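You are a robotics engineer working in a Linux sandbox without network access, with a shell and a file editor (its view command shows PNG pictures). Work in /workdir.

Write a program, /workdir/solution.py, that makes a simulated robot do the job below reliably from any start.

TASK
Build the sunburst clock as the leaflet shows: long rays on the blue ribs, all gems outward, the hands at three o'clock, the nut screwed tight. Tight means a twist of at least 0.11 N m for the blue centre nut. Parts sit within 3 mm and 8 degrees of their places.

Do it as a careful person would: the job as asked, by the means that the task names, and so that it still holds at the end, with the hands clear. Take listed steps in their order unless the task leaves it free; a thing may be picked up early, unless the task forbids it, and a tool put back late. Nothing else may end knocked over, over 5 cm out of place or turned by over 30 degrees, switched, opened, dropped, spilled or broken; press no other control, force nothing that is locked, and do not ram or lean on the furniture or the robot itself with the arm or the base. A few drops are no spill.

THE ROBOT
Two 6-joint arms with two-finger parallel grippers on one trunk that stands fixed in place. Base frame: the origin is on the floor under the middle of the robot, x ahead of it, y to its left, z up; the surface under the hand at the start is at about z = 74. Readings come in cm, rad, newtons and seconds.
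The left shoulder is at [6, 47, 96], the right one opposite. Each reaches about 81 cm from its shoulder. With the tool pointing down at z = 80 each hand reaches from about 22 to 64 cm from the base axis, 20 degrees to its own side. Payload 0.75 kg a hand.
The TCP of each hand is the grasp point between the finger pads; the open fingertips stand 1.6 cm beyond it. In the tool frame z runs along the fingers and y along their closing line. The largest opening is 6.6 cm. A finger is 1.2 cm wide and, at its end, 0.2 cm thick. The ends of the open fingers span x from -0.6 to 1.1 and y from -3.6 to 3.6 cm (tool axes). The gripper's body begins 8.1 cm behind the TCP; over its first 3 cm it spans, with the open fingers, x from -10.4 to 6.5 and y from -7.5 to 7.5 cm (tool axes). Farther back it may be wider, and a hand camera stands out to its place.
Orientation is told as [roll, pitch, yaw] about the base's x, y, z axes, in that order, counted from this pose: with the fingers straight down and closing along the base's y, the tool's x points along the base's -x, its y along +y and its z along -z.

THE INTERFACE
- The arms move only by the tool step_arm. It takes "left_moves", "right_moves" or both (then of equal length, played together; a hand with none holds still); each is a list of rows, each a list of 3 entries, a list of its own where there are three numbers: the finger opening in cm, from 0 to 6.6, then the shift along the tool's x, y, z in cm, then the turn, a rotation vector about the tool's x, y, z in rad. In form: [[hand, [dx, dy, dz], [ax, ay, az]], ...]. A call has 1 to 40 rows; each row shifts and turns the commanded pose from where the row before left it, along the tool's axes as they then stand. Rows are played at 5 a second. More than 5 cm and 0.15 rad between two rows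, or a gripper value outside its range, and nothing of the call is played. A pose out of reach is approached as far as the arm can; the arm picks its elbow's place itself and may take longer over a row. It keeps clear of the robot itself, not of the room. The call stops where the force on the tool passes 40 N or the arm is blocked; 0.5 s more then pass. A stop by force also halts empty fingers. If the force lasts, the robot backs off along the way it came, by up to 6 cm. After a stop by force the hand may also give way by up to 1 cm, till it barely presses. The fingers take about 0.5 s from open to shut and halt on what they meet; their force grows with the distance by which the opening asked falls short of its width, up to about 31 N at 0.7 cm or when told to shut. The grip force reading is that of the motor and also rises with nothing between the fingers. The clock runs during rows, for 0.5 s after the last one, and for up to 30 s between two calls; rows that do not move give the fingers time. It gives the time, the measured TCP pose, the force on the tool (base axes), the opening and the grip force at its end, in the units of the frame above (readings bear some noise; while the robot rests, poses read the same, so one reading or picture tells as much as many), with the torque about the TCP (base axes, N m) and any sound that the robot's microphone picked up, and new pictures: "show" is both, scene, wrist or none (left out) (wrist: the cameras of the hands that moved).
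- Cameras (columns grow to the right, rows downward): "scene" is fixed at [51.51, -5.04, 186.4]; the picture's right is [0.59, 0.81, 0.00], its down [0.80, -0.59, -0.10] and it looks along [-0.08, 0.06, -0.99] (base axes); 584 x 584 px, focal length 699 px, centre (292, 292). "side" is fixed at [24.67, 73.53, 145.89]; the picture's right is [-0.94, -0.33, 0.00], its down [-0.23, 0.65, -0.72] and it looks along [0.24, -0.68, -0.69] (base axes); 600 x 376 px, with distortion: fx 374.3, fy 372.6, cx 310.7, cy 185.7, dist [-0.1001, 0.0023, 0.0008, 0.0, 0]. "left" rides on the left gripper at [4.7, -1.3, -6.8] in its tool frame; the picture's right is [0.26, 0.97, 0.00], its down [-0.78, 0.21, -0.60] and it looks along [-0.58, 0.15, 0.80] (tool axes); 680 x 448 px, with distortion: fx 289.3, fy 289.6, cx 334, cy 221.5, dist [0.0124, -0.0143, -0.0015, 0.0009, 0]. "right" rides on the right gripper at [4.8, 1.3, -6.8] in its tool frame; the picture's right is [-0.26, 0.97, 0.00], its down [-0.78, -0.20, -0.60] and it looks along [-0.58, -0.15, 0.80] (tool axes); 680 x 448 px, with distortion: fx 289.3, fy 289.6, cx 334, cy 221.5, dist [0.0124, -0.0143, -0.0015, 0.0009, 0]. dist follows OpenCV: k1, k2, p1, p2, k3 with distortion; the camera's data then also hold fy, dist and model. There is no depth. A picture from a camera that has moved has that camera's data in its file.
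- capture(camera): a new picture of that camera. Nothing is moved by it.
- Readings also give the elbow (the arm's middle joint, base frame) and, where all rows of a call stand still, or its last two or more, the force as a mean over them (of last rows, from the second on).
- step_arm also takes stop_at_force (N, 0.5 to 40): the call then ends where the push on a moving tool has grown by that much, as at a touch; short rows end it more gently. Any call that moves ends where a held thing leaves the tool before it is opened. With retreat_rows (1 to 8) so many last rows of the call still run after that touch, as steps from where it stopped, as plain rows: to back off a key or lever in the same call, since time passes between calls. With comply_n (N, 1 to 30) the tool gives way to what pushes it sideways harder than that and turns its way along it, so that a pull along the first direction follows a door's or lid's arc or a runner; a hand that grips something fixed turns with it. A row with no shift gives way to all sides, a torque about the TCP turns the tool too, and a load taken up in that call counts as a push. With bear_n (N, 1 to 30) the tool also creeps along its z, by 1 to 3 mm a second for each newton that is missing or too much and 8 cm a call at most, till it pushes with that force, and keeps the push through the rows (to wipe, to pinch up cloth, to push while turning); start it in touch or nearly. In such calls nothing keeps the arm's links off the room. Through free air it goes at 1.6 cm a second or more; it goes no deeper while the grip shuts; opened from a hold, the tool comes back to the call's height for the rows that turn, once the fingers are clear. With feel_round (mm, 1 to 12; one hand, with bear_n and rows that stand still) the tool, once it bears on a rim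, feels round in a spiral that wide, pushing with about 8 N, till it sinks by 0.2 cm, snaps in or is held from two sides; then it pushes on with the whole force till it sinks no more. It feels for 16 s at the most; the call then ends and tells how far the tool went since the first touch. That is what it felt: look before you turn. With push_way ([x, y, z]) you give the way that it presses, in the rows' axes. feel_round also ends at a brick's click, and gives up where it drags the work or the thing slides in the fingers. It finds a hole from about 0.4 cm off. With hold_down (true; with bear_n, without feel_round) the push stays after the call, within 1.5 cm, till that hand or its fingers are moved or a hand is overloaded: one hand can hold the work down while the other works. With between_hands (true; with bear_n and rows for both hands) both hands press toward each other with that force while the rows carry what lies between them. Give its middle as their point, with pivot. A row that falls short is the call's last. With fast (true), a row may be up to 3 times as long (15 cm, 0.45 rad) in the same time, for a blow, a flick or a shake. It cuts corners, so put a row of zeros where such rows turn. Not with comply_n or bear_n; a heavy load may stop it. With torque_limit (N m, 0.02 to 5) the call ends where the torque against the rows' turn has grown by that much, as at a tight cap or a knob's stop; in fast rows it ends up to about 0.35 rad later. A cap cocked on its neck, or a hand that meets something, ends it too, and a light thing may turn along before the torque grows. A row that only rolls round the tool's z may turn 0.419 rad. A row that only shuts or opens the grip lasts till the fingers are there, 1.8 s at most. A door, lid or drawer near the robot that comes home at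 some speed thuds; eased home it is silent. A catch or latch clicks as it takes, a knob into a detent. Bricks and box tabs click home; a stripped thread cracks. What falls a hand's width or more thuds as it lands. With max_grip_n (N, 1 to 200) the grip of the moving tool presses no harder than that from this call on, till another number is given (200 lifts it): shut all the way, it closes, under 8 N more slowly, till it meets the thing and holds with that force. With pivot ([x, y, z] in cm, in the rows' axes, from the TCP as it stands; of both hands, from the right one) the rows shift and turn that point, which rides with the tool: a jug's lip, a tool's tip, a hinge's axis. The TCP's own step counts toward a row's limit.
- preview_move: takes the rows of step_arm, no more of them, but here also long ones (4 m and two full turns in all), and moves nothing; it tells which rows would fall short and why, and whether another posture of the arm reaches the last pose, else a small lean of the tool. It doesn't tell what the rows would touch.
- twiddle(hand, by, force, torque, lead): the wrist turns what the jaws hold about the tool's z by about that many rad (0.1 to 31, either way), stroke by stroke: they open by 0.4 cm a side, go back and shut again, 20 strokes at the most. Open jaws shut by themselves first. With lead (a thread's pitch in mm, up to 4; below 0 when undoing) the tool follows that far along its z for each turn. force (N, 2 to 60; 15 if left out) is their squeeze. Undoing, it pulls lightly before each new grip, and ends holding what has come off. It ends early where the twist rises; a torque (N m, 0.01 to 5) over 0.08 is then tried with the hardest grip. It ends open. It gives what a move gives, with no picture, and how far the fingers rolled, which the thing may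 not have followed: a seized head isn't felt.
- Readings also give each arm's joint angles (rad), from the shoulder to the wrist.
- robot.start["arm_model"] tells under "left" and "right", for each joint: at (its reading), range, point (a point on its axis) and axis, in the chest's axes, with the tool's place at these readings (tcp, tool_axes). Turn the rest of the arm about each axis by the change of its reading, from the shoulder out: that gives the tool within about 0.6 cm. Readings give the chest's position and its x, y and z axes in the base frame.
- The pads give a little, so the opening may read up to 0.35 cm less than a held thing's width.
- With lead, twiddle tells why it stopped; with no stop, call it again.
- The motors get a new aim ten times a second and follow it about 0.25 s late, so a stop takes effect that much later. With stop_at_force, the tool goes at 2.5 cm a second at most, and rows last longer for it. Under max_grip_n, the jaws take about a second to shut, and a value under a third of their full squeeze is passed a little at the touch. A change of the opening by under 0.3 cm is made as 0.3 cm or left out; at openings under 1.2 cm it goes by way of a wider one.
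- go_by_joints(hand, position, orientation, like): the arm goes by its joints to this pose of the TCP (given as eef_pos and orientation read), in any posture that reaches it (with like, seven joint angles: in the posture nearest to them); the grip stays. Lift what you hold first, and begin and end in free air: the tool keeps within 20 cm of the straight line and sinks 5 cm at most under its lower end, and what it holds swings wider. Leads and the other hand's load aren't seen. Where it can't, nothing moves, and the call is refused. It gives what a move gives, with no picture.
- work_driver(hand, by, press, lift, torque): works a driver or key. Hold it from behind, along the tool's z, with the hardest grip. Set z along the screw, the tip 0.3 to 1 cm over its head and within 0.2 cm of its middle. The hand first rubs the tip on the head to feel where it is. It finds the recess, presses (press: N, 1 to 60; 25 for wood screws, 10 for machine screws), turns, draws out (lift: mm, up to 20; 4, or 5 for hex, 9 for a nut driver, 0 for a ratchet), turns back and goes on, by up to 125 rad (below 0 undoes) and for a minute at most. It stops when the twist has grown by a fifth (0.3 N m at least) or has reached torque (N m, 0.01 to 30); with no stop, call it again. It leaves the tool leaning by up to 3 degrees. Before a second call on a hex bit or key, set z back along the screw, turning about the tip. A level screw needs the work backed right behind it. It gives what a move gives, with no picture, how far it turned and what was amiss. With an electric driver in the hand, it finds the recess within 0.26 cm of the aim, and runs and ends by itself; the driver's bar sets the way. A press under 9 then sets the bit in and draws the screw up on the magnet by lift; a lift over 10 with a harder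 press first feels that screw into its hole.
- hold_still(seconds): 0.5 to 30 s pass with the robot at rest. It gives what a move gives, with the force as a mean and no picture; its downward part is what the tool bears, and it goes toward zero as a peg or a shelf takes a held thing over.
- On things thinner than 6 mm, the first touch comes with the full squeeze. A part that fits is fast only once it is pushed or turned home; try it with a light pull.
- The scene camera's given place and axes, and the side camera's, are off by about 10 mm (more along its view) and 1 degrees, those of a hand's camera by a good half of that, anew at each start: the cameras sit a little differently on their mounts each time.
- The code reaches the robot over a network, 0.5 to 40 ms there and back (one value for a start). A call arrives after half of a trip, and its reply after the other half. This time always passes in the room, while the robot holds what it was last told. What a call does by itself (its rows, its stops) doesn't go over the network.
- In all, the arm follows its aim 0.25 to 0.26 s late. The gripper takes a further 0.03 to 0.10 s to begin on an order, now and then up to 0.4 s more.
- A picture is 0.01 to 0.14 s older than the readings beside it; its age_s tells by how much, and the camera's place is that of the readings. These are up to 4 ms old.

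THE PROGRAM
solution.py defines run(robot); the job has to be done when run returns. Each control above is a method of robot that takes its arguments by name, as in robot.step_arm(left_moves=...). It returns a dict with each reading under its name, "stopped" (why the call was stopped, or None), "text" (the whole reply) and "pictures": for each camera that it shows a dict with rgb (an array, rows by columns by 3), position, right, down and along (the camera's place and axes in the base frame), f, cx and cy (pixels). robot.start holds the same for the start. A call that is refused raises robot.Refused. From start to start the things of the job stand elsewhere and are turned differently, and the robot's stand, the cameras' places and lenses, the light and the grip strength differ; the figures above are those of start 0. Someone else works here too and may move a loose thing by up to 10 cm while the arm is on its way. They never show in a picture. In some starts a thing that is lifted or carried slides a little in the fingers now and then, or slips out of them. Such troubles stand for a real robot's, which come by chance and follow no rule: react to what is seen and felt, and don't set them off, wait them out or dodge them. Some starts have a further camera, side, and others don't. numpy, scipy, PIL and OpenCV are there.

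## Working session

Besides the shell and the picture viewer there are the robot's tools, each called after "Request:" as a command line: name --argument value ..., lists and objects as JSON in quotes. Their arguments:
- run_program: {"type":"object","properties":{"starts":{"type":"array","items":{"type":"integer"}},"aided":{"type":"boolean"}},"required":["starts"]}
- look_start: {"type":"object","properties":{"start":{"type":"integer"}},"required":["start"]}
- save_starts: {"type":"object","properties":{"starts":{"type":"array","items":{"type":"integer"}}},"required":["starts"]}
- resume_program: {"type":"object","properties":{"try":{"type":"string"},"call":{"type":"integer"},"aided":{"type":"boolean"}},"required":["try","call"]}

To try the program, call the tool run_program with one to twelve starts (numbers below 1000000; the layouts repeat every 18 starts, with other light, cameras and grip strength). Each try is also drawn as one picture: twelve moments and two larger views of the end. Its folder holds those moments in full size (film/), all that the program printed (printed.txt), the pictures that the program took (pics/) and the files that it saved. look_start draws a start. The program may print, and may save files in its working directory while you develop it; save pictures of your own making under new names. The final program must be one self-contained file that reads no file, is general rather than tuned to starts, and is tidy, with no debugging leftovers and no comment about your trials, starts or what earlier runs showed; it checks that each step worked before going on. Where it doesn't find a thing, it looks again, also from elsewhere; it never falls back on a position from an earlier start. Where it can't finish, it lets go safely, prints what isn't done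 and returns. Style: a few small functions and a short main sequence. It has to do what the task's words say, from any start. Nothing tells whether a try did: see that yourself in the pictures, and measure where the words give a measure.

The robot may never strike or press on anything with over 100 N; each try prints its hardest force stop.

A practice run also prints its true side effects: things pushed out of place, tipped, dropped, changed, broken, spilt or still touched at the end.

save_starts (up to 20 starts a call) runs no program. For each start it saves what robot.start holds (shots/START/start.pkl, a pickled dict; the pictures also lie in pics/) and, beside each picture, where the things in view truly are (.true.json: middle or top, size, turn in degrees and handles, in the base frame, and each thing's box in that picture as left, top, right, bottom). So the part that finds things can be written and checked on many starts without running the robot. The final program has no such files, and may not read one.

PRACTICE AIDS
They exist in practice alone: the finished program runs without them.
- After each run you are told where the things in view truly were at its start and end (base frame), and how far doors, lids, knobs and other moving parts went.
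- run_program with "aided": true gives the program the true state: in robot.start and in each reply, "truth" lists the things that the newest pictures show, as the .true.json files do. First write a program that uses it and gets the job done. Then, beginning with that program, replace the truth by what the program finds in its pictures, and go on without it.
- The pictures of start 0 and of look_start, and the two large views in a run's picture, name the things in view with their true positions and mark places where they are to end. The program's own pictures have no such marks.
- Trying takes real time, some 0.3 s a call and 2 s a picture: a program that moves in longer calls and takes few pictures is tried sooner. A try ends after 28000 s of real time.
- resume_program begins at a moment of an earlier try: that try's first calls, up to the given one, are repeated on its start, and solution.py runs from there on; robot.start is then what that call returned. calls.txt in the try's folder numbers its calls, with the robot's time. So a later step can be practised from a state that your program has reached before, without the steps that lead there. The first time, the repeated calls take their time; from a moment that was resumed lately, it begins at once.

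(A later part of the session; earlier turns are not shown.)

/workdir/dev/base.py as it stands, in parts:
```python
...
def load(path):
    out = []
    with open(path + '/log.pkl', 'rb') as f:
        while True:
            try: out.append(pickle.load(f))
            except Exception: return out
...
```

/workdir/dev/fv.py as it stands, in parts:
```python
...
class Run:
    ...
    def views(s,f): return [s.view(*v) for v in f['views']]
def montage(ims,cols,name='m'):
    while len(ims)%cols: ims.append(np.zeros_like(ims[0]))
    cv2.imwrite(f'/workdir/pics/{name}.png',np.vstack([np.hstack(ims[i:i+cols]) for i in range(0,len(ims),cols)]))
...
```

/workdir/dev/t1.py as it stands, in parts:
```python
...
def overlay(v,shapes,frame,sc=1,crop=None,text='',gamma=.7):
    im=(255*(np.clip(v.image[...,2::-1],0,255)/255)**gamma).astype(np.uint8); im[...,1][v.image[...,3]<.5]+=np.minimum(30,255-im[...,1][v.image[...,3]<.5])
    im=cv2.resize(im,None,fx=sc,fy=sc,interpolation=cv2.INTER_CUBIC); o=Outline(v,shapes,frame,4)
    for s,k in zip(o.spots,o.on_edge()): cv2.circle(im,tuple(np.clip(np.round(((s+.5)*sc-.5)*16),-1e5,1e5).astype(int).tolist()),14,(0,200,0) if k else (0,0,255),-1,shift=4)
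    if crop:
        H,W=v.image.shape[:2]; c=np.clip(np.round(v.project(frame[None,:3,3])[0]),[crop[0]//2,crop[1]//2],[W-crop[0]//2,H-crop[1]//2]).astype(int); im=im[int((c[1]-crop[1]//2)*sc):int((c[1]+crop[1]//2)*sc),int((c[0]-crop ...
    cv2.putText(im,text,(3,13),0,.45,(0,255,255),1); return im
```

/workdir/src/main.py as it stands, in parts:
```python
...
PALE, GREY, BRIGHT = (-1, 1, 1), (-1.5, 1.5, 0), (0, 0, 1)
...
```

Request:
run_program --starts '[0,3,7,13,14,8]'

```text
start 0: the program ran to its end; ended at 911 s after 415 calls; force stops 0; side effects: none; picture: runs/013_start0/film.png
truly, at the start (base frame, cm): long ray middle [46.2, 37.0, 75.8], turned -25.0 degrees; short ray middle [38.8, -34.0, 75.8], turned -179.0 degrees; short ray middle [28.7, -31.2, 75.8], turned -2.0 degrees; long ray middle [53.8, 28.5, 75.8], turned -91.0 degrees; short ray middle [33.3, -23.9, 75.8], turned -99.0 degrees; short ray middle [31.1, -18.0, 75.8], turned -92.0 degrees; long ray middle [53.8, 23.5, 75.8], turned -90.0 degrees; short ray middle [37.3, 40.6, 75.8], turned 51.0 degrees; short ray middle [36.4, 27.1, 75.8], turned -44.0 degrees; long ray middle [46.6, 14.0, 75.8], turned 76.0 degrees; short ray middle [27.7, 25.0, 75.8], turned -180.0 degrees; short ray middle [31.1, 21.5, 75.8], turned 2.0 degrees; clock dial middle [52.3, -27.2, 75.7], turned -84.0 degrees; hour hand middle [46.1, -43.3, 75.4], turned 123.0 degrees; minute hand middle [44.2, -38.5, 75.4], turned -90.0 degrees; blue centre nut middle [43.5, 25.5, 76.1], turned -90.0 degrees
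truly, at the end (base frame, cm): long ray middle [31.5, 9.8, 75.8], turned 159.0 degrees; short ray middle [38.8, -34.0, 75.8], turned -179.0 degrees; short ray middle [28.7, -31.2, 75.8], turned -2.0 degrees; long ray middle [53.8, 28.5, 75.8], turned -91.0 degrees; short ray middle [33.3, -23.9, 75.8], turned -99.0 degrees; short ray middle [31.1, -18.0, 75.8], turned -92.0 degrees; long ray middle [48.4, 13.9, 75.8], turned -121.0 degrees; short ray middle [37.3, 40.6, 75.8], turned 51.0 degrees; short ray middle [36.4, 27.1, 75.8], turned -44.0 degrees; long ray middle [36.6, 12.5, 75.8], turned 153.0 degrees; short ray middle [27.7, 24.9, 75.8], turned -180.0 degrees; short ray middle [31.1, 21.5, 75.8], turned 2.0 degrees; clock dial middle [52.3, -27.2, 75.7], turned -84.0 degrees; hour hand middle [46.1, -43.3, 75.4], turned 123.0 degrees; minute hand middle [44.2, -38.5, 75.4], turned -90.0 degrees; blue centre nut middle [43.5, 25.5, 76.1], turned -90.0 degrees
cpu 119 sim 911.1 calls 416

start 3: the program ran to its end; ended at 831 s after 293 calls; force stops 0; side effects: none; picture: runs/013_start3/film.png
truly, at the start (base frame, cm): long ray middle [54.9, 43.2, 75.5], turned 134.0 degrees; short ray middle [34.9, -36.1, 75.8], turned -102.0 degrees; short ray middle [34.1, -31.0, 75.8], turned -98.0 degrees; long ray middle [58.6, 32.8, 75.8], turned 102.0 degrees; short ray middle [34.4, -24.3, 75.8], turned 20.0 degrees; short ray middle [43.4, -20.9, 75.8], turned -155.0 degrees; long ray middle [58.8, 23.5, 75.8], turned -90.0 degrees; short ray middle [42.2, 36.0, 75.8], turned 32.0 degrees; short ray middle [36.0, 27.5, 75.8], turned -95.0 degrees; long ray middle [60.0, 17.2, 75.8], turned -125.0 degrees; short ray middle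 [47.5, 21.9, 75.8], turned 85.0 degrees; short ray middle [32.1, 16.1, 75.7], turned -41.0 degrees; clock dial middle [53.9, -20.5, 75.7], turned 1.0 degrees; hour hand middle [61.3, -36.3, 75.4], turned 168.0 degrees; minute hand middle [49.2, -38.5, 75.4], turned -90.0 degrees; blue centre nut middle [49.0, 30.5, 76.1], turned 67.0 degrees
truly, at the end (base frame, cm): long ray middle [48.2, 12.6, 75.8], turned -90.0 degrees; short ray middle [34.9, -36.1, 75.8], turned -102.0 degrees; short ray middle [34.1, -31.0, 75.8], turned -98.0 degrees; long ray middle [58.7, 32.5, 75.8], turned 104.0 degrees; short ray middle [34.4, -24.3, 75.8], turned 20.0 degrees; short ray middle [43.4, -20.9, 75.8], turned -155.0 degrees; long ray middle [58.8, 23.5, 75.8], turned -90.0 degrees; short ray middle [42.2, 36.0, 75.8], turned 32.0 degrees; short ray middle [36.0, 27.5, 75.8], turned -95.0 degrees; long ray middle [37.6, 13.4, 75.6], turned 46.0 degrees; short ray middle [47.5, 21.9, 75.8], turned 85.0 degrees; short ray middle [32.1, 16.1, 75.7], turned -41.0 degrees; clock dial middle [53.9, -20.5, 75.7], turned 1.0 degrees; hour hand middle [61.3, -36.3, 75.4], turned 168.0 degrees; minute hand middle [49.2, -38.5, 75.4], turned -90.0 degrees; blue centre nut middle [49.0, 30.5, 76.1], turned 67.0 degrees
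cpu 228 sim 830.9 calls 294

start 7: the program crashed; ended at 637 s after 210 calls; force stops 2, the hardest at 40 N; side effects: clock board is still touched; picture: runs/013_start7/film.png
truly, at the start (base frame, cm): long ray middle [53.4, 38.8, 74.6], turned 79.0 degrees; short ray middle [34.9, -43.2, 75.8], turned -78.0 degrees; short ray middle [40.4, -36.4, 75.8], turned -3.0 degrees; long ray middle [53.8, 23.5, 75.8], turned -91.0 degrees; short ray middle [34.7, -29.5, 75.8], turned 173.0 degrees; short ray middle [25.8, -26.5, 74.6], turned 25.0 degrees; long ray middle [53.8, 18.5, 75.8], turned -90.0 degrees; short ray middle [26.2, 36.5, 74.6], turned -15.0 degrees; short ray middle [34.5, 23.5, 75.8], turned -91.0 degrees; long ray middle [50.4, 15.2, 75.8], turned 93.0 degrees; short ray middle [31.0, 16.7, 75.8], turned -69.0 degrees; short ray middle [33.3, 10.2, 75.8], turned 119.0 degrees; clock dial middle [53.2, -29.0, 75.7], turned 169.0 degrees; hour hand middle [46.5, -48.9, 75.4], turned 108.0 degrees; minute hand middle [44.2, -43.5, 75.4], turned -90.0 degrees; blue centre nut middle [42.4, 26.6, 76.1], turned 162.0 degrees
truly, at the end (base frame, cm): long ray middle [44.3, 9.8, 76.1], turned 90.0 degrees; short ray middle [31.3, -43.5, 75.9], turned -80.0 degrees; short ray middle [37.1, -36.9, 76.0], turned -6.0 degrees; long ray middle [53.0, 22.3, 76.2], turned -94.0 degrees; short ray middle [31.6, -29.8, 75.9], turned 170.0 degrees; short ray middle [23.7, -26.5, 74.6], turned 28.0 degrees; long ray middle [42.0, 8.8, 77.1], turned 87.0 degrees; short ray middle [26.2, 36.5, 74.6], turned -15.0 degrees; short ray middle [33.8, 23.1, 75.9], turned -93.0 degrees; long ray middle [49.3, 14.3, 76.2], turned 88.0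 degrees; short ray middle [29.9, 16.5, 75.8], turned -72.0 degrees; short ray middle [32.0, 9.9, 75.9], turned 117.0 degrees; clock dial middle [50.2, -30.1, 76.2], turned 167.0 degrees; hour hand middle [42.7, -49.7, 75.8], turned 106.0 degrees; minute hand middle [40.6, -44.2, 75.7], turned -92.0 degrees; blue centre nut middle [41.8, 25.9, 76.3], turned 159.0 degrees
Traceback (most recent call last):
  File "solution.py", line 947, in run
    job.fit_next(job.bench.missing()[0])
    ~~~~~~~~~~~~^^^^^^^^^^^^^^^^^^^^^^^^
  File "solution.py", line 985, in new
    r = old(*a, **k)
  File "solution.py", line 914, in fit_next
    way = self.pick(part, seat)
  File "solution.py", line 842, in pick
    arm.grip(0)
    ~~~~~~~~^^^
  File "solution.py", line 985, in new
    r = old(*a, **k)
  File "solution.py", line 441, in grip
    self.move(opening=opening, wait=3)
    ~~~~~~~~~^^^^^^^^^^^^^^^^^^^^^^^^^
  File "solution.py", line 985, in new
    r = old(*a, **k)
  File "solution.py", line 425, in move
    raise Mishap(self.reply["stopped"])
<run_path>.Mishap: stopped in row 2 (right hand): the force on the tool passed its limit at 40 N (the readings are from after the stop); the commanded pose is now the measured one

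During handling of the above exception, another exception occurred:

Traceback (most recent call last):
  File "solution.py", line 1044, in run
    try: _run(_L)
         ~~~~^^^^
  File "solution.py", line 952, in run
    job.survey(closely=mishaps % 3 == 0)
    ~~~~~~~~~~^^^^^^^^^^^^^^^^^^^^^^^^^^
  File "solution.py", line 795, in survey
    views = [self.scene()]
             ~~~~~~~~~~^^
  File "solution.py", line 770, in scene
    self.use(None)
    ~~~~~~~~^^^^^^
  File "solution.py", line 807, in use
    self.travel(self.active, self.active.home)
    ~~~~~~~~~~~^^^^^^^^^^^^^^^^^^^^^^^^^^^^^^^
  File "solution.py", line 819, in travel
    arm.move(*stops, tool, opening=opening, wait=2)
    ~~~~~~~~^^^^^^^^^^^^^^^^^^^^^^^^^^^^^^^^^^^^^^^
  File "solution.py", line 985, in new
    r = old(*a, **k)
  File "solution.py", line 425, in move
    raise Mishap(self.reply["stopped"])
<run_path>.Mishap: stopped in row 2 (right hand): the force on the tool passed its limit at 40 N (the readings are from after the stop); the commanded pose is now the measured one

start 13: the program ran to its end; ended at 1004 s after 374 calls; force stops 0; side effects: none; picture: runs/013_start13/film.png
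truly, at the start (base frame, cm): long ray middle [55.8, 35.1, 75.8], turned -51.0 degrees; short ray middle [26.7, -40.4, 74.8], turned 180.0 degrees; short ray middle [34.7, -35.6, 75.8], turned 123.0 degrees; long ray middle [53.8, 23.5, 75.8], turned -91.0 degrees; short ray middle [28.4, -28.8, 75.8], turned -177.0 degrees; short ray middle [34.5, -26.5, 75.8], turned -92.0 degrees; long ray middle [53.8, 18.5, 75.8], turned -90.0 degrees; short ray middle [33.9, 31.4, 75.8], turned -25.0 degrees; short ray middle [34.5, 23.5, 75.8], turned -91.0 degrees; long ray middle [58.0, 10.3, 75.8], turned 13.0 degrees; short ray middle [34.5, 18.5, 75.8], turned -92.0 degrees; short ray middle [40.1, 8.9, 75.8], turned -28.0 degrees; clock dial middle [50.7, -29.7, 75.7], turned 104.0 degrees; hour hand middle [48.6, -48.3, 75.4], turned -61.0 degrees; minute hand middle [44.2, -43.5, 75.4], turned -90.0 degrees; blue centre nut middle [42.4, 20.8, 76.1], turned 44.0 degrees
truly, at the end (base frame, cm): long ray middle [36.1, 4.0, 75.6], turned 147.0 degrees; short ray middle [26.7, -40.4, 74.8], turned 180.0 degrees; short ray middle [34.7, -35.6, 75.8], turned 123.0 degrees; long ray middle [53.8, 23.5, 75.8], turned -91.0 degrees; short ray middle [28.4, -28.8, 75.8], turned -177.0 degrees; short ray middle [34.5, -26.5, 75.8], turned -92.0 degrees; long ray middle [53.8, 18.5, 75.8], turned -90.0 degrees; short ray middle [33.9, 31.4, 75.8], turned -25.0 degrees; short ray middle [34.5, 23.5, 75.8], turned -91.0 degrees; long ray middle [32.4, 5.8, 75.8], turned -32.0 degrees; short ray middle [34.5, 18.5, 75.8], turned -92.0 degrees; short ray middle [41.0, 8.3, 75.8], turned -29.0 degrees; clock dial middle [50.7, -29.7, 75.7], turned 104.0 degrees; hour hand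 middle [48.6, -48.3, 75.4], turned -61.0 degrees; minute hand middle [44.2, -43.5, 75.4], turned -90.0 degrees; blue centre nut middle [42.4, 20.8, 76.1], turned 44.0 degrees
cpu 159 sim 1003.6 calls 375

start 14: the program ran to its end; ended at 750 s after 248 calls; force stops 0; side effects: none; picture: runs/013_start14/film.png
truly, at the start (base frame, cm): long ray middle [56.3, 33.2, 75.5], turned -123.0 degrees; short ray middle [45.9, -47.7, 75.8], turned -143.0 degrees; short ray middle [44.5, -41.5, 75.8], turned -88.0 degrees; long ray middle [61.3, 20.6, 75.8], turned -99.0 degrees; short ray middle [46.3, -34.4, 75.8], turned 88.0 degrees; short ray middle [36.9, -22.7, 75.6], turned -70.0 degrees; long ray middle [63.8, 13.5, 75.8], turned -90.0 degrees; short ray middle [43.9, 26.1, 75.8], turned -146.0 degrees; short ray middle [44.5, 18.5, 75.8], turned -91.0 degrees; long ray middle [63.8, 8.5, 75.8], turned -89.0 degrees; short ray middle [44.5, 13.5, 75.8], turned -92.0 degrees; short ray middle [37.0, 6.6, 75.7], turned 135.0 degrees; clock dial middle [60.8, -35.0, 75.7], turned 38.0 degrees; hour hand middle [63.3, -48.5, 75.4], turned -90.0 degrees; minute hand middle [54.2, -48.5, 75.4], turned -90.0 degrees; blue centre nut middle [51.4, 17.1, 76.1], turned 54.0 degrees
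truly, at the end (base frame, cm): long ray middle [50.6, 3.9, 75.8], turned 91.0 degrees; short ray middle [45.9, -47.7, 75.8], turned -143.0 degrees; short ray middle [44.5, -41.5, 75.8], turned -88.0 degrees; long ray middle [59.3, 23.9, 75.8], turned -102.0 degrees; short ray middle [46.3, -34.4, 75.8], turned 88.0 degrees; short ray middle [36.9, -22.7, 75.6], turned -70.0 degrees; long ray middle [63.8, 13.5, 75.8], turned -90.0 degrees; short ray middle [43.9, 26.1, 75.8], turned -146.0 degrees; short ray middle [44.6, 18.5, 75.8], turned -91.0 degrees; long ray middle [60.4, 17.6, 75.6], turned 120.0 degrees; short ray middle [44.5, 13.5, 75.8], turned -92.0 degrees; short ray middle [37.0, 6.6, 75.7], turned 135.0 degrees; clock dial middle [60.8, -35.0, 75.7], turned 38.0 degrees; hour hand middle [63.3, -48.5, 75.4], turned -90.0 degrees; minute hand middle [54.2, -48.5, 75.4], turned -90.0 degrees; blue centre nut middle [51.5, 18.5, 76.1], turned 53.0 degrees
cpu 151 sim 749.8 calls 249

start 8: the program crashed; ended at 579 s after 223 calls; force stops 2, the hardest at 44 N; side effects: sc ray0 is still touched; picture: runs/013_start8/film.png
truly, at the start (base frame, cm): long ray middle [49.6, 38.9, 75.8], turned -69.0 degrees; short ray middle [31.1, -32.5, 75.8], turned -43.0 degrees; short ray middle [34.5, -26.5, 75.8], turned -88.0 degrees; long ray middle [53.8, 33.5, 75.8], turned -91.0 degrees; short ray middle [37.1, -20.8, 75.8], turned -68.0 degrees; short ray middle [36.2, -14.9, 75.8], turned -122.0 degrees; long ray middle [53.8, 28.5, 75.8], turned -90.0 degrees; short ray middle [38.4, 43.6, 75.8], turned -87.0 degrees; short ray middle [34.0, 33.9, 75.8], turned 78.0 degrees; long ray middle [54.0, 21.7, 75.8], turned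 -53.0 degrees; short ray middle [34.5, 28.5, 75.8], turned -92.0 degrees; short ray middle [39.5, 18.6, 75.8], turned 91.0 degrees; clock dial middle [51.0, -22.0, 75.7], turned -84.0 degrees; hour hand middle [54.7, -41.3, 75.0], turned 141.0 degrees; minute hand middle [44.2, -33.5, 75.4], turned -90.0 degrees; blue centre nut middle [45.6, 32.3, 76.1], turned 8.0 degrees
truly, at the end (base frame, cm): long ray middle [51.1, 18.0, 77.5], turned 84.0 degrees; short ray middle [31.1, -32.5, 75.8], turned -43.0 degrees; short ray middle [34.5, -26.5, 75.8], turned -88.0 degrees; long ray middle [51.2, 18.9, 75.6], turned 74.0 degrees; short ray middle [37.1, -20.8, 75.8], turned -68.0 degrees; short ray middle [36.2, -14.9, 75.8], turned -122.0 degrees; long ray middle [53.8, 28.5, 75.8], turned -90.0 degrees; short ray middle [38.4, 43.6, 75.8], turned -87.0 degrees; short ray middle [34.0, 33.9, 75.8], turned 78.0 degrees; long ray middle [51.5, 17.0, 75.6], turned -103.0 degrees; short ray middle [34.5, 28.5, 75.8], turned -92.0 degrees; short ray middle [39.5, 18.6, 75.8], turned 91.0 degrees; clock dial middle [51.0, -22.0, 75.7], turned -84.0 degrees; hour hand middle [54.7, -41.3, 75.0], turned 141.0 degrees; minute hand middle [44.2, -33.5, 75.4], turned -90.0 degrees; blue centre nut middle [45.5, 32.8, 76.1], turned 9.0 degrees
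Traceback (most recent call last):
  File "solution.py", line 947, in run
    job.fit_next(job.bench.missing()[0])
    ~~~~~~~~~~~~^^^^^^^^^^^^^^^^^^^^^^^^
  File "solution.py", line 985, in new
    r = old(*a, **k)
  File "solution.py", line 919, in fit_next
    self.pending = self.put_down(way.spot), seat
                   ~~~~~~~~~~~~~^^^^^^^^^^
  File "solution.py", line 985, in new
    r = old(*a, **k)
  File "solution.py", line 892, in put_down
    arm.glide(raised(spot @ inv(self.held.pose), height))
    ~~~~~~~~~^^^^^^^^^^^^^^^^^^^^^^^^^^^^^^^^^^^^^^^^^^^^
  File "solution.py", line 985, in new
    r = old(*a, **k)
  File "solution.py", line 437, in glide
    self.move(tool @ pose(self.lag), step=1.0)
    ~~~~~~~~~^^^^^^^^^^^^^^^^^^^^^^^^^^^^^^^^^
  File "solution.py", line 985, in new
    r = old(*a, **k)
  File "solution.py", line 425, in move
    raise Mishap(self.reply["stopped"])
<run_path>.Mishap: stopped in row 4 (left hand): the force on the tool passed its limit at 44 N (the readings are from after the stop); the commanded pose is now the measured one

During handling of the above exception, another exception occurred:

Traceback (most recent call last):
  File "solution.py", line 1044, in run
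    try: _run(_L)
         ~~~~^^^^
  File "solution.py", line 951, in run
    job.free_hand()
    ~~~~~~~~~~~~~^^
  File "solution.py", line 933, in free_hand
    self.put_down()
    ~~~~~~~~~~~~~^^
  File "solution.py", line 985, in new
    r = old(*a, **k)
  File "solution.py", line 890, in put_down
    self.look_at_held()
    ~~~~~~~~~~~~~~~~~^^
  File "solution.py", line 855, in look_at_held
    self.check_grip()
    ~~~~~~~~~~~~~~~^^
  File "solution.py", line 851, in check_grip
    raise Mishap(f"the {self.held.kind.name} is not in the hand")
<run_path>.Mishap: the long ray is not in the hand
```

```bash
cd /workdir; sed -n '33,110p' runs/013_start0/trace.txt | cut -c1-190
```

```text
[32 66s] adjust [43.61 -1.32 77.06  0.    0.   -0.03] (array([-0.19,  0.09,  0.09,  1.17, -0.18,  2.7 ]), array([ 4.42, -1.61, -7.64])) (array([ 0.36,  0.04, -0.11, -0.36, -0.74,  2.25]), ar
[32 66s] parts 0 built nut(43.6,25.4,15) minute hand(42.1,-37.8,0) hour hand(47.4,-42.1,-150) long ray(46.4,36.9,65) dial(52.4,-27.1,10) long ray(53.9,28.4,0) long ray(53.9,23.7,0) long ray(
[32 66s] NEXT long ray
[32 66s] route long ray [46.36 36.93 75.54] left grip [-1.17  0.    1.22] tilt 0 to [0.  9.1] None
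[35 87s]       fit measure long ray~1 1 sup 0.84 sc 203 at [46.12 37.13 75.78] moved [  0.01  -0.04   0.13 -10.89  -2.73   0.58]
[35 87s]       fit measure long ray~1 1 sup 0.48 sc 163 at [46.23 37.15 75.61] moved [-0.05  0.05  0.01 -0.12 -0.15  0.51]
[35 87s]       fit measure long ray~2 1 sup 0.66 sc 195 at [46.11 37.11 75.77] moved [-0.04  0.04  0.12  8.86  3.89  0.52]
[35 87s]       fit measure long ray~2 1 sup 0.44 sc 163 at [46.21 37.17 75.59] moved [ 0.06 -0.03 -0.02  0.3   0.11  0.4 ]
[35 87s]       fit measure short ray~2 1 sup 0.67 sc 174 at [45.67 35.96 75.9 ] moved [ 0.19 -0.02  0.25 -8.1  -4.05  0.87]
[35 87s]       fit measure short ray~2 1 sup 0.49 sc 134 at [45.72 36.05 75.63] moved [ 0.09 -0.    0.02 -0.21 -0.04  0.39]
[35 87s]       fit measure short ray~1 1 sup 0.89 sc 162 at [45.71 36.02 75.87] moved [-0.12 -0.    0.22  8.96 -1.02 -0.19]
[35 87s]       fit measure short ray~1 1 sup 0.63 sc 132 at [45.73 36.04 75.63] moved [-0.09 -0.01  0.03  0.09 -0.07  0.2 ]
[35 87s]    located long ray~1 [  46.12   37.13   75.78   -9.68    9.16 -114.  ] tilt 11
[35 87s] route long ray~1 [46.12 37.13 75.78] left grip [-1.83  0.    1.5 ] tilt 0 to [0.  9.1] [ 33.12  10.68  75.81 -47.68 -27.51  55.52]
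[37 91s]       fit measure long ray~1 2 sup 0.93 sc 451 at [46.14 37.1  75.86] moved [ 0.03  0.01  0.08 -1.89 -1.55  0.14]
[37 91s]       fit measure long ray~1 2 sup 0.51 sc 333 at [46.2  37.08 75.66] moved [ 0.02  0.1   0.06 -0.6  -0.23 -0.66]
[37 91s]    located long ray~1 [  46.14   37.1    75.86  -12.42   10.06 -113.57] tilt 13
[38 93s]       glide left [47.22 38.74 77.88] err mm [-3.88 -0.1  -2.4 ] deg [ 0.17  0.53 -0.2 ] lag [-1.4   0.02 -0.39] F [-7.4, 1.4, 0.0]
[39 94s]       glide left [47.22 38.74 77.18] err mm [-1.69 -0.41  1.1 ] deg [ 0.17  0.53 -0.2 ] lag [-3.09 -0.39  0.7 ] F [-5.8, 0.3, 2.1]
[40 95s]    grip 0 1.19 [47.18 38.65 77.36]
[42 102s]       fit look_at_held held 1 sup 0.74 sc 171 at [32.27  9.99 77.83] moved [-0.03  0.03  0.04 -1.05 -0.59 -1.16]
[42 102s]       fit look_at_held held 1 sup 0.97 sc 173 at [32.31 10.29 77.88] moved [ 0.25 -0.   -0.08  0.59 -4.07 -0.58]
[43 104s]       glide left [31.08  9.89 77.53] err mm [4.62 1.86 5.02] deg [-1.68  0.17  2.01] lag [5.76 5.85 4.8 ] F [-0.8, 4.9, 6.2]
[44 104s]       glide left [31.08  9.89 76.73] err mm [ 4.62  1.76 13.02] deg [-1.68  0.17  2.01] lag [10.56  7.26 18.  ] F [0.4, 5.5, 7.1]
[45 106s]    grip 2.2 2.19 [31.56 10.07 78.04]
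[46 108s] PUT DOWN long ray [33.12 10.68 75.54]
[46 108s] NEXT long ray
[46 108s] route long ray [33.12 10.68 75.54] left grip [-1.17  0.    1.22] tilt 0 to [0.  9.1] None
[47 114s]    rebase [ 1.19  0.15  1.56 -0.72 -1.13  1.57]
[48 114s]       fit measure short ray~2 1 sup 0.83 sc 146 at [34.65 11.19 76.26] moved [ 0.28  0.09  0.61 -5.85 -6.7  -1.02]
[48 114s]       fit measure short ray~2 1 sup 0.40 sc 135 at [34.66 11.48 75.56] moved [ 0.03 -0.05 -0.04 -0.6  -0.07 -1.64]
[48 114s]       fit measure long ray~1 1 sup 0.90 sc 212 at [34.05 10.35 76.04] moved [-0.12  0.08  0.39 -5.69 -5.6  -1.05]
[48 114s]       fit measure long ray~1 1 sup 0.38 sc 194 at [34.01 10.43 75.62] moved [-0.17  0.01  0.01 -0.73 -0.14 -1.76]
[48 114s]       fit measure short ray~1 1 sup 0.86 sc 149 at [34.66 11.28 76.06] moved [-0.2  -0.07  0.41  6.69  5.8   3.64]
[48 114s]       fit measure short ray~1 1 sup 0.38 sc 137 at [34.66 11.47 75.59] moved [-0.04  0.04 -0.02  0.55  0.14  3.04]
[48 114s]       fit measure long ray~2 1 sup 0.90 sc 211 at [34.05 10.35 76.05] moved [-0.13  0.08  0.4  -5.76 -5.51 -1.26]
[48 114s]       fit measure long ray~2 1 sup 0.39 sc 192 at [34.   10.43 75.59] moved [-0.17  0.   -0.02 -0.82 -0.12 -1.94]
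[48 114s]    located long ray~1 [  34.05   10.35   76.04   -9.33    2.58 -120.83] tilt 8
[48 114s] route long ray~1 [34.05 10.35 76.04] left grip [-1.7   0.    1.58] tilt 6 to [0.  9.1] [ 33.12  10.68  75.81 -47.68 -27.51  55.52]
[50 118s]       fit measure long ray~1 2 sup 0.87 sc 463 at [34.04 10.32 76.24] moved [ 0.05 -0.01  0.19 -4.83 -1.88  0.09]
[50 118s]       fit measure long ray~1 2 sup 0.43 sc 359 at [34.01 10.39 75.63] moved [-0.02 -0.05  0.03 -1.23 -0.19 -1.42]
[50 118s]    located long ray~1 [  34.04   10.32   76.24  -14.19    6.56 -120.51] tilt 13
[51 120s]       glide left [35.24 11.8  78.26] err mm [-2.51  2.19 -3.71] deg [ 0.38  0.32 -0.29] lag [ 0.15 -0.14 -2.12] F [-4.9, 6.1, 1.3]
[52 121s]       glide left [35.24 11.8  77.56] err mm [-0.92  0.6   0.18] deg [ 0.28  0.5  -0.12] lag [-0.76  0.45 -1.94] F [-5.8, 6.0, 2.6]
[53 122s]    grip 0 1.19 [35.15 11.81 77.56]
[55 129s]       fit look_at_held held 1 sup 0.72 sc 146 at [32.28  9.58 77.54] moved [ 0.01  0.    0.12 -0.58 -1.6  -1.33]
[55 129s]       fit look_at_held held 1 sup 0.84 sc 148 at [32.54  9.69 77.48] moved [ 0.25  0.06  0.28 -3.56 -0.49 -1.42]
[56 130s]       glide left [31.11  9.89 77.54] err mm [3.95 0.45 2.34] deg [-1.44  0.28  1.32] lag [4.02 1.31 0.73] F [0.2, 5.8, 8.0]
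[57 131s]       glide left [31.11  9.89 76.74] err mm [ 3.96  0.44 10.24] deg [-1.44  0.27  1.44] lag [ 8.01  1.64 11.03] F [0.3, 5.9, 8.4]
[58 133s]    grip 2.2 2.19 [31.52  9.93 77.76]
[59 134s] PUT DOWN long ray [33.12 10.68 75.54]
[59 134s] NEXT long ray
[59 134s] route long ray [33.12 10.68 75.54] left grip [-1.17  0.    1.22] tilt 0 to [0.  9.1] None
[61 141s]       fit measure long ray~2 1 sup 0.67 sc 219 at [33.35 10.67 75.39] moved [ 0.   -0.03 -0.26  7.54 -2.05  2.14]
[61 141s]       fit measure long ray~2 1 sup 0.67 sc 192 at [33.41 10.56 75.6 ] moved [-0.05 -0.15 -0.    0.22  0.05  3.2 ]
[61 141s]       fit measure short ray~2 1 sup 0.61 sc 136 at [34.06 11.58 75.8 ] moved [ 0.11  0.    0.15 -6.26 -4.13 -0.97]
[61 141s]       fit measure short ray~2 1 sup 0.48 sc 124 at [34.06 11.58 75.59] moved [ 0.12 -0.   -0.01 -0.17 -0.08 -1.11]
[61 141s]       fit measure long ray~1 1 sup 0.59 sc 219 at [33.36 10.59 75.6 ] moved [-0.12 -0.02 -0.05 -8.01 -1.2  -1.74]
[61 141s]       fit measure long ray~1 1 sup 0.60 sc 190 at [33.4  10.54 75.6 ] moved [-0.09  0.04 -0.   -0.25  0.04 -1.68]
[61 141s]       fit measure short ray~1 1 sup 0.66 sc 149 at [33.9  11.5  75.54] moved [-0.    0.03 -0.11  8.92 -6.37  1.21]
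[61 141s]       fit measure short ray~1 1 sup 0.58 sc 123 at [34.03 11.52 75.62] moved [ 0.1  -0.07  0.01  0.16  0.    3.2 ]
[61 141s]    located long ray~1 [  33.36   10.59   75.6    -6.13    7.71 -121.5 ] tilt 8
[61 141s] route long ray~1 [33.36 10.59 75.6 ] left grip [-1.83  0.    1.5 ] tilt 0 to [0.  9.1] [ 33.12  10.68  75.81 -47.68 -27.51  55.52]
[63 145s]       fit measure long ray~1 2 sup 0.79 sc 418 at [33.48 10.59 76.04] moved [-0.06  0.04  0.44 -0.86 -6.8   0.58]
[63 145s]       fit measure long ray~1 2 sup 0.53 sc 350 at [33.43 10.54 75.61] moved [ 0.01  0.09  0.01 -0.21  0.04 -0.4 ]
[63 145s]    located long ray~1 [  33.48   10.59   76.04  -13.76    4.61 -120.18] tilt 12
[64 147s]       glide left [34.69 12.22 77.95] err mm [-1.54 -2.66  0.51] deg [-0.02 -0.29 -0.3 ] lag [ 4.46 -1.68  9.47] F [1.0, -3.2, 2.7]
[65 148s]       glide left [34.69 12.22 77.25] err mm [-0.89 -0.22 -1.39] deg [0.18 0.38 0.11] lag [ 3.62 -1.88  8.05] F [-0.7, 0.3, 2.1]
[66 149s]    grip 0 1.09 [34.61 12.23 77.02]
[68 156s]       fit look_at_held held 1 sup 0.65 sc 122 at [32.87  9.23 78.51] moved [-0.14  0.06  0.17 -0.33 -3.45 -0.3 ]
[68 156s]       fit look_at_held held 1 sup 0.65 sc 145 at [33.    8.94 78.43] moved [-0.33  0.15  0.42 -2.08 -4.06 -0.5 ]
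[69 158s]       glide left [31.1   9.98 77.46] err mm [4.72 0.   4.57] deg [-2.08  0.35  1.3 ] lag [ 8.96 -0.35 13.99] F [0.3, 6.2, 6.7]
[70 158s]       glide left [31.1   9.98 76.66] err mm [ 4.72 -0.1  12.47] deg [-2.08  0.35  1.3 ] lag [13.57 -1.16 26.49] F [-0.1, 6.2, 7.1]
[71 160s]    grip 2.2 2.19 [31.57  9.97 77.91]
[72 162s] PUT DOWN long ray [33.12 10.68 75.54]
[72 162s] NEXT long ray
[72 162s] route long ray [33.12 10.68 75.54] left grip [-1.17  0.    1.22] tilt 0 to [0.  9.1] None
[73 168s]    rebase [ 1.    0.49  2.48 -1.32 -3.77  2.46]
```

```bash
cd /workdir/dev; python3 - <<'EOF'
import base,numpy as np
log=base.load('/workdir/runs/013_start0')
for n in (41,43,44,45,46):
    l=log[n]; print(n,l['call'],np.round([r[1]+r[2] for r in list(l['kw'].values())[0]],2).tolist()[-6:]); print('\n'.join(x for x in l['reply']['text'].split('\n') if not x.startswith(('right','chest'))))
EOF
python3 fv.py 5 1.0 340 300 013_start0 35 37 42 48 50 55 61 63 68 013_start7 35
```

```text
41 step_arm [[-1.24, -0.37, -0.16, -0.01, -0.06, 0.11], [-1.28, -0.23, -0.08, -0.01, -0.06, 0.11], [0.0, 0.0, -0.0, 0.0, 0.0, 0.0], [0.2, -3.09, 2.4, -0.0, 0.0, 0.0], [-0.0, -0.0, 0.0, -0.0, 0.0, 0.0], [-0.0, -0.0, 0.0, -0.0, 0.0, 0.0]]
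time: 102.4
left_eef_pos: [31.48, 10.48, 78.67]
left_orientation: [0.913, -0.033, -2.049]
left_wrist_force: [-0.7, 4.4, 3.2]
left_mean force: [-1.26, 2.98, 2.99]
left_ft_torque: [0.03, 0.17, 0.03]
left_opening: 1.19
left_grip_force: 31.2
left_joint angles: [1.189, 0.532, 0.0, 2.241, -2.18, 0.66, 1.229]
left_elbow: [13.61, 28.1, 118.81]
left joints allow a turn about the tool's z of: [0.0, -1.745]
43 step_arm [[-0.17, -0.42, 0.35, 0.01, 0.0, 0.0], [-0.17, -0.41, 0.35, 0.01, 0.0, 0.0], [0.0, 0.0, 0.0, 0.0, -0.0, 0.0]]
time: 103.8
left_eef_pos: [31.8, 10.31, 78.11]
left_orientation: [0.913, -0.049, -2.012]
left_wrist_force: [-0.8, 4.9, 6.2]
left_ft_torque: [-0.22, 0.66, -0.33]
left_opening: 1.19
left_grip_force: 31.1
left_joint angles: [1.19, 0.557, 0.0, 2.218, -2.155, 0.667, 1.244]
left_elbow: [13.79, 27.59, 118.3]
left joints allow a turn about the tool's z of: [0.0, -1.745]
44 step_arm [[-0.15, -0.63, 0.27, 0.01, -0.01, 0.02], [-0.17, -0.62, 0.27, 0.01, -0.01, 0.02], [-0.0, 0.0, -0.0, -0.0, 0.0, 0.0]]
time: 104.5
left_eef_pos: [31.8, 10.3, 78.11]
left_orientation: [0.913, -0.049, -2.012]
left_wrist_force: [0.4, 5.5, 7.1]
left_ft_torque: [-0.26, 0.7, -0.34]
left_opening: 1.19
left_grip_force: 30.8
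left_joint angles: [1.19, 0.557, 0.0, 2.218, -2.154, 0.667, 1.244]
left_elbow: [13.79, 27.59, 118.3]
left hand out of reach, approached as far as the arm can: row 1 (row 1: the arm would meet the robot's body; short by 0.8 cm and 0.017 rad)
left joints allow a turn about the tool's z of: [0.0, -1.745]
45 step_arm [[-0.0, 0.0, -0.0, -0.0, 0.0, 0.0], [-0.0, 0.0, -0.0, -0.0, 0.0, 0.0], [-0.0, 0.0, -0.0, -0.0, 0.0, 0.0]]
time: 106.3
left_eef_pos: [31.81, 10.31, 78.11]
left_orientation: [0.913, -0.052, -2.011]
left_wrist_force: [-0.1, -2.2, 0.0]
left_mean force: [0.28, -1.49, -0.12]
left_ft_torque: [0.01, 0.1, 0.06]
left_opening: 2.19
left_grip_force: 0.1
left_joint angles: [1.19, 0.557, 0.0, 2.218, -2.154, 0.667, 1.248]
left_elbow: [13.79, 27.59, 118.3]
left joints allow a turn about the tool's z of: [0.0, -1.745]
46 step_arm [[-0.35, 1.21, -0.45, -0.02, -0.01, -0.01], [-0.02, -0.75, -0.93, 0.0, 0.0, -0.0], [-0.02, 1.94, -1.56, 0.0, -0.0, -0.0], [-0.02, 1.93, -1.56, 0.0, -0.0, -0.0], [0.0, 0.0, 0.0, -0.0, 0.0, 0.0], [0.0, 0.0, 0.0, -0.0, 0.0, 0.0]]
time: 108.0
left_eef_pos: [30.49, 10.23, 83.46]
left_orientation: [0.929, -0.037, -2.044]
left_wrist_force: [1.7, -5.0, -5.2]
left_mean force: [1.6, -4.49, -4.77]
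left_ft_torque: [0.01, -0.22, 0.05]
left_opening: 2.19
left_grip_force: 0.2
left_joint angles: [1.227, 0.375, 0.0, 2.265, -1.99, 0.621, 1.037]
left_elbow: [11.58, 31.49, 121.68]
left joints allow a turn about the tool's z of: [0.698, -1.92]
```

View /workdir/pics/m.png

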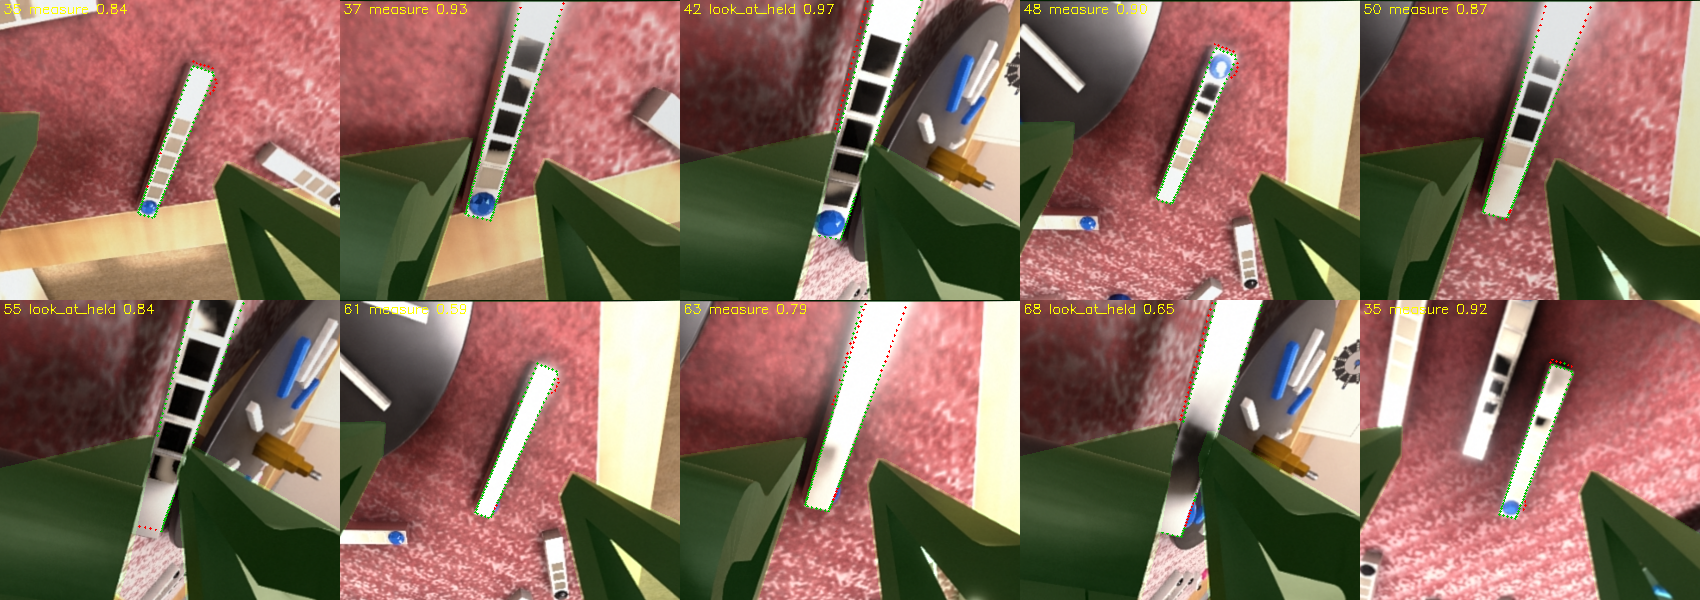

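```bash
cd /workdir/dev; cat > coll.py <<'EOF'
from fv import *
import sys
D=[]
for run in sys.argv[1:]:
    r=Run(run); ns=sorted({f['n'] for f in r.fits if f['by']=='measure' and len(f['views'])==1 and 'ray' in f['name']})
    for n in ns:
        f=max([f for f in r.fits if f['n']==n],key=lambda f:f['score']); nxt=[g for g in r.fits if g['by']=='measure' and len(g['views'])==2 and g['views'][0][0]==f['views'][0][0]]
        clock=[s for s in r.recs if s['what']=='state' and s['n']<=n][-1]['clock']
        D.append(dict(run=run,n=n,views=(nxt[0] if nxt else f)['views'],pose=f['pose'],clock=clock,name=f['name'],im=overlay(r.views(f)[0],[(f['shapes'][0][0]*.01,PALE)],f['pose'],.8,(200,230),f"{len(D)}",gamma=1)))
pickle.dump(D,open('/tmp/D.pkl','wb')); print(len(D))
# one in each few
montage([d['im'] for d in D[:66]],11,'m'); montage([d['im'] for d in D[66:]],11,'m2')
EOF
python3 coll.py 013_start0 013_start3 013_start7 013_start8 013_start13 013_start14
```

```text
157
```

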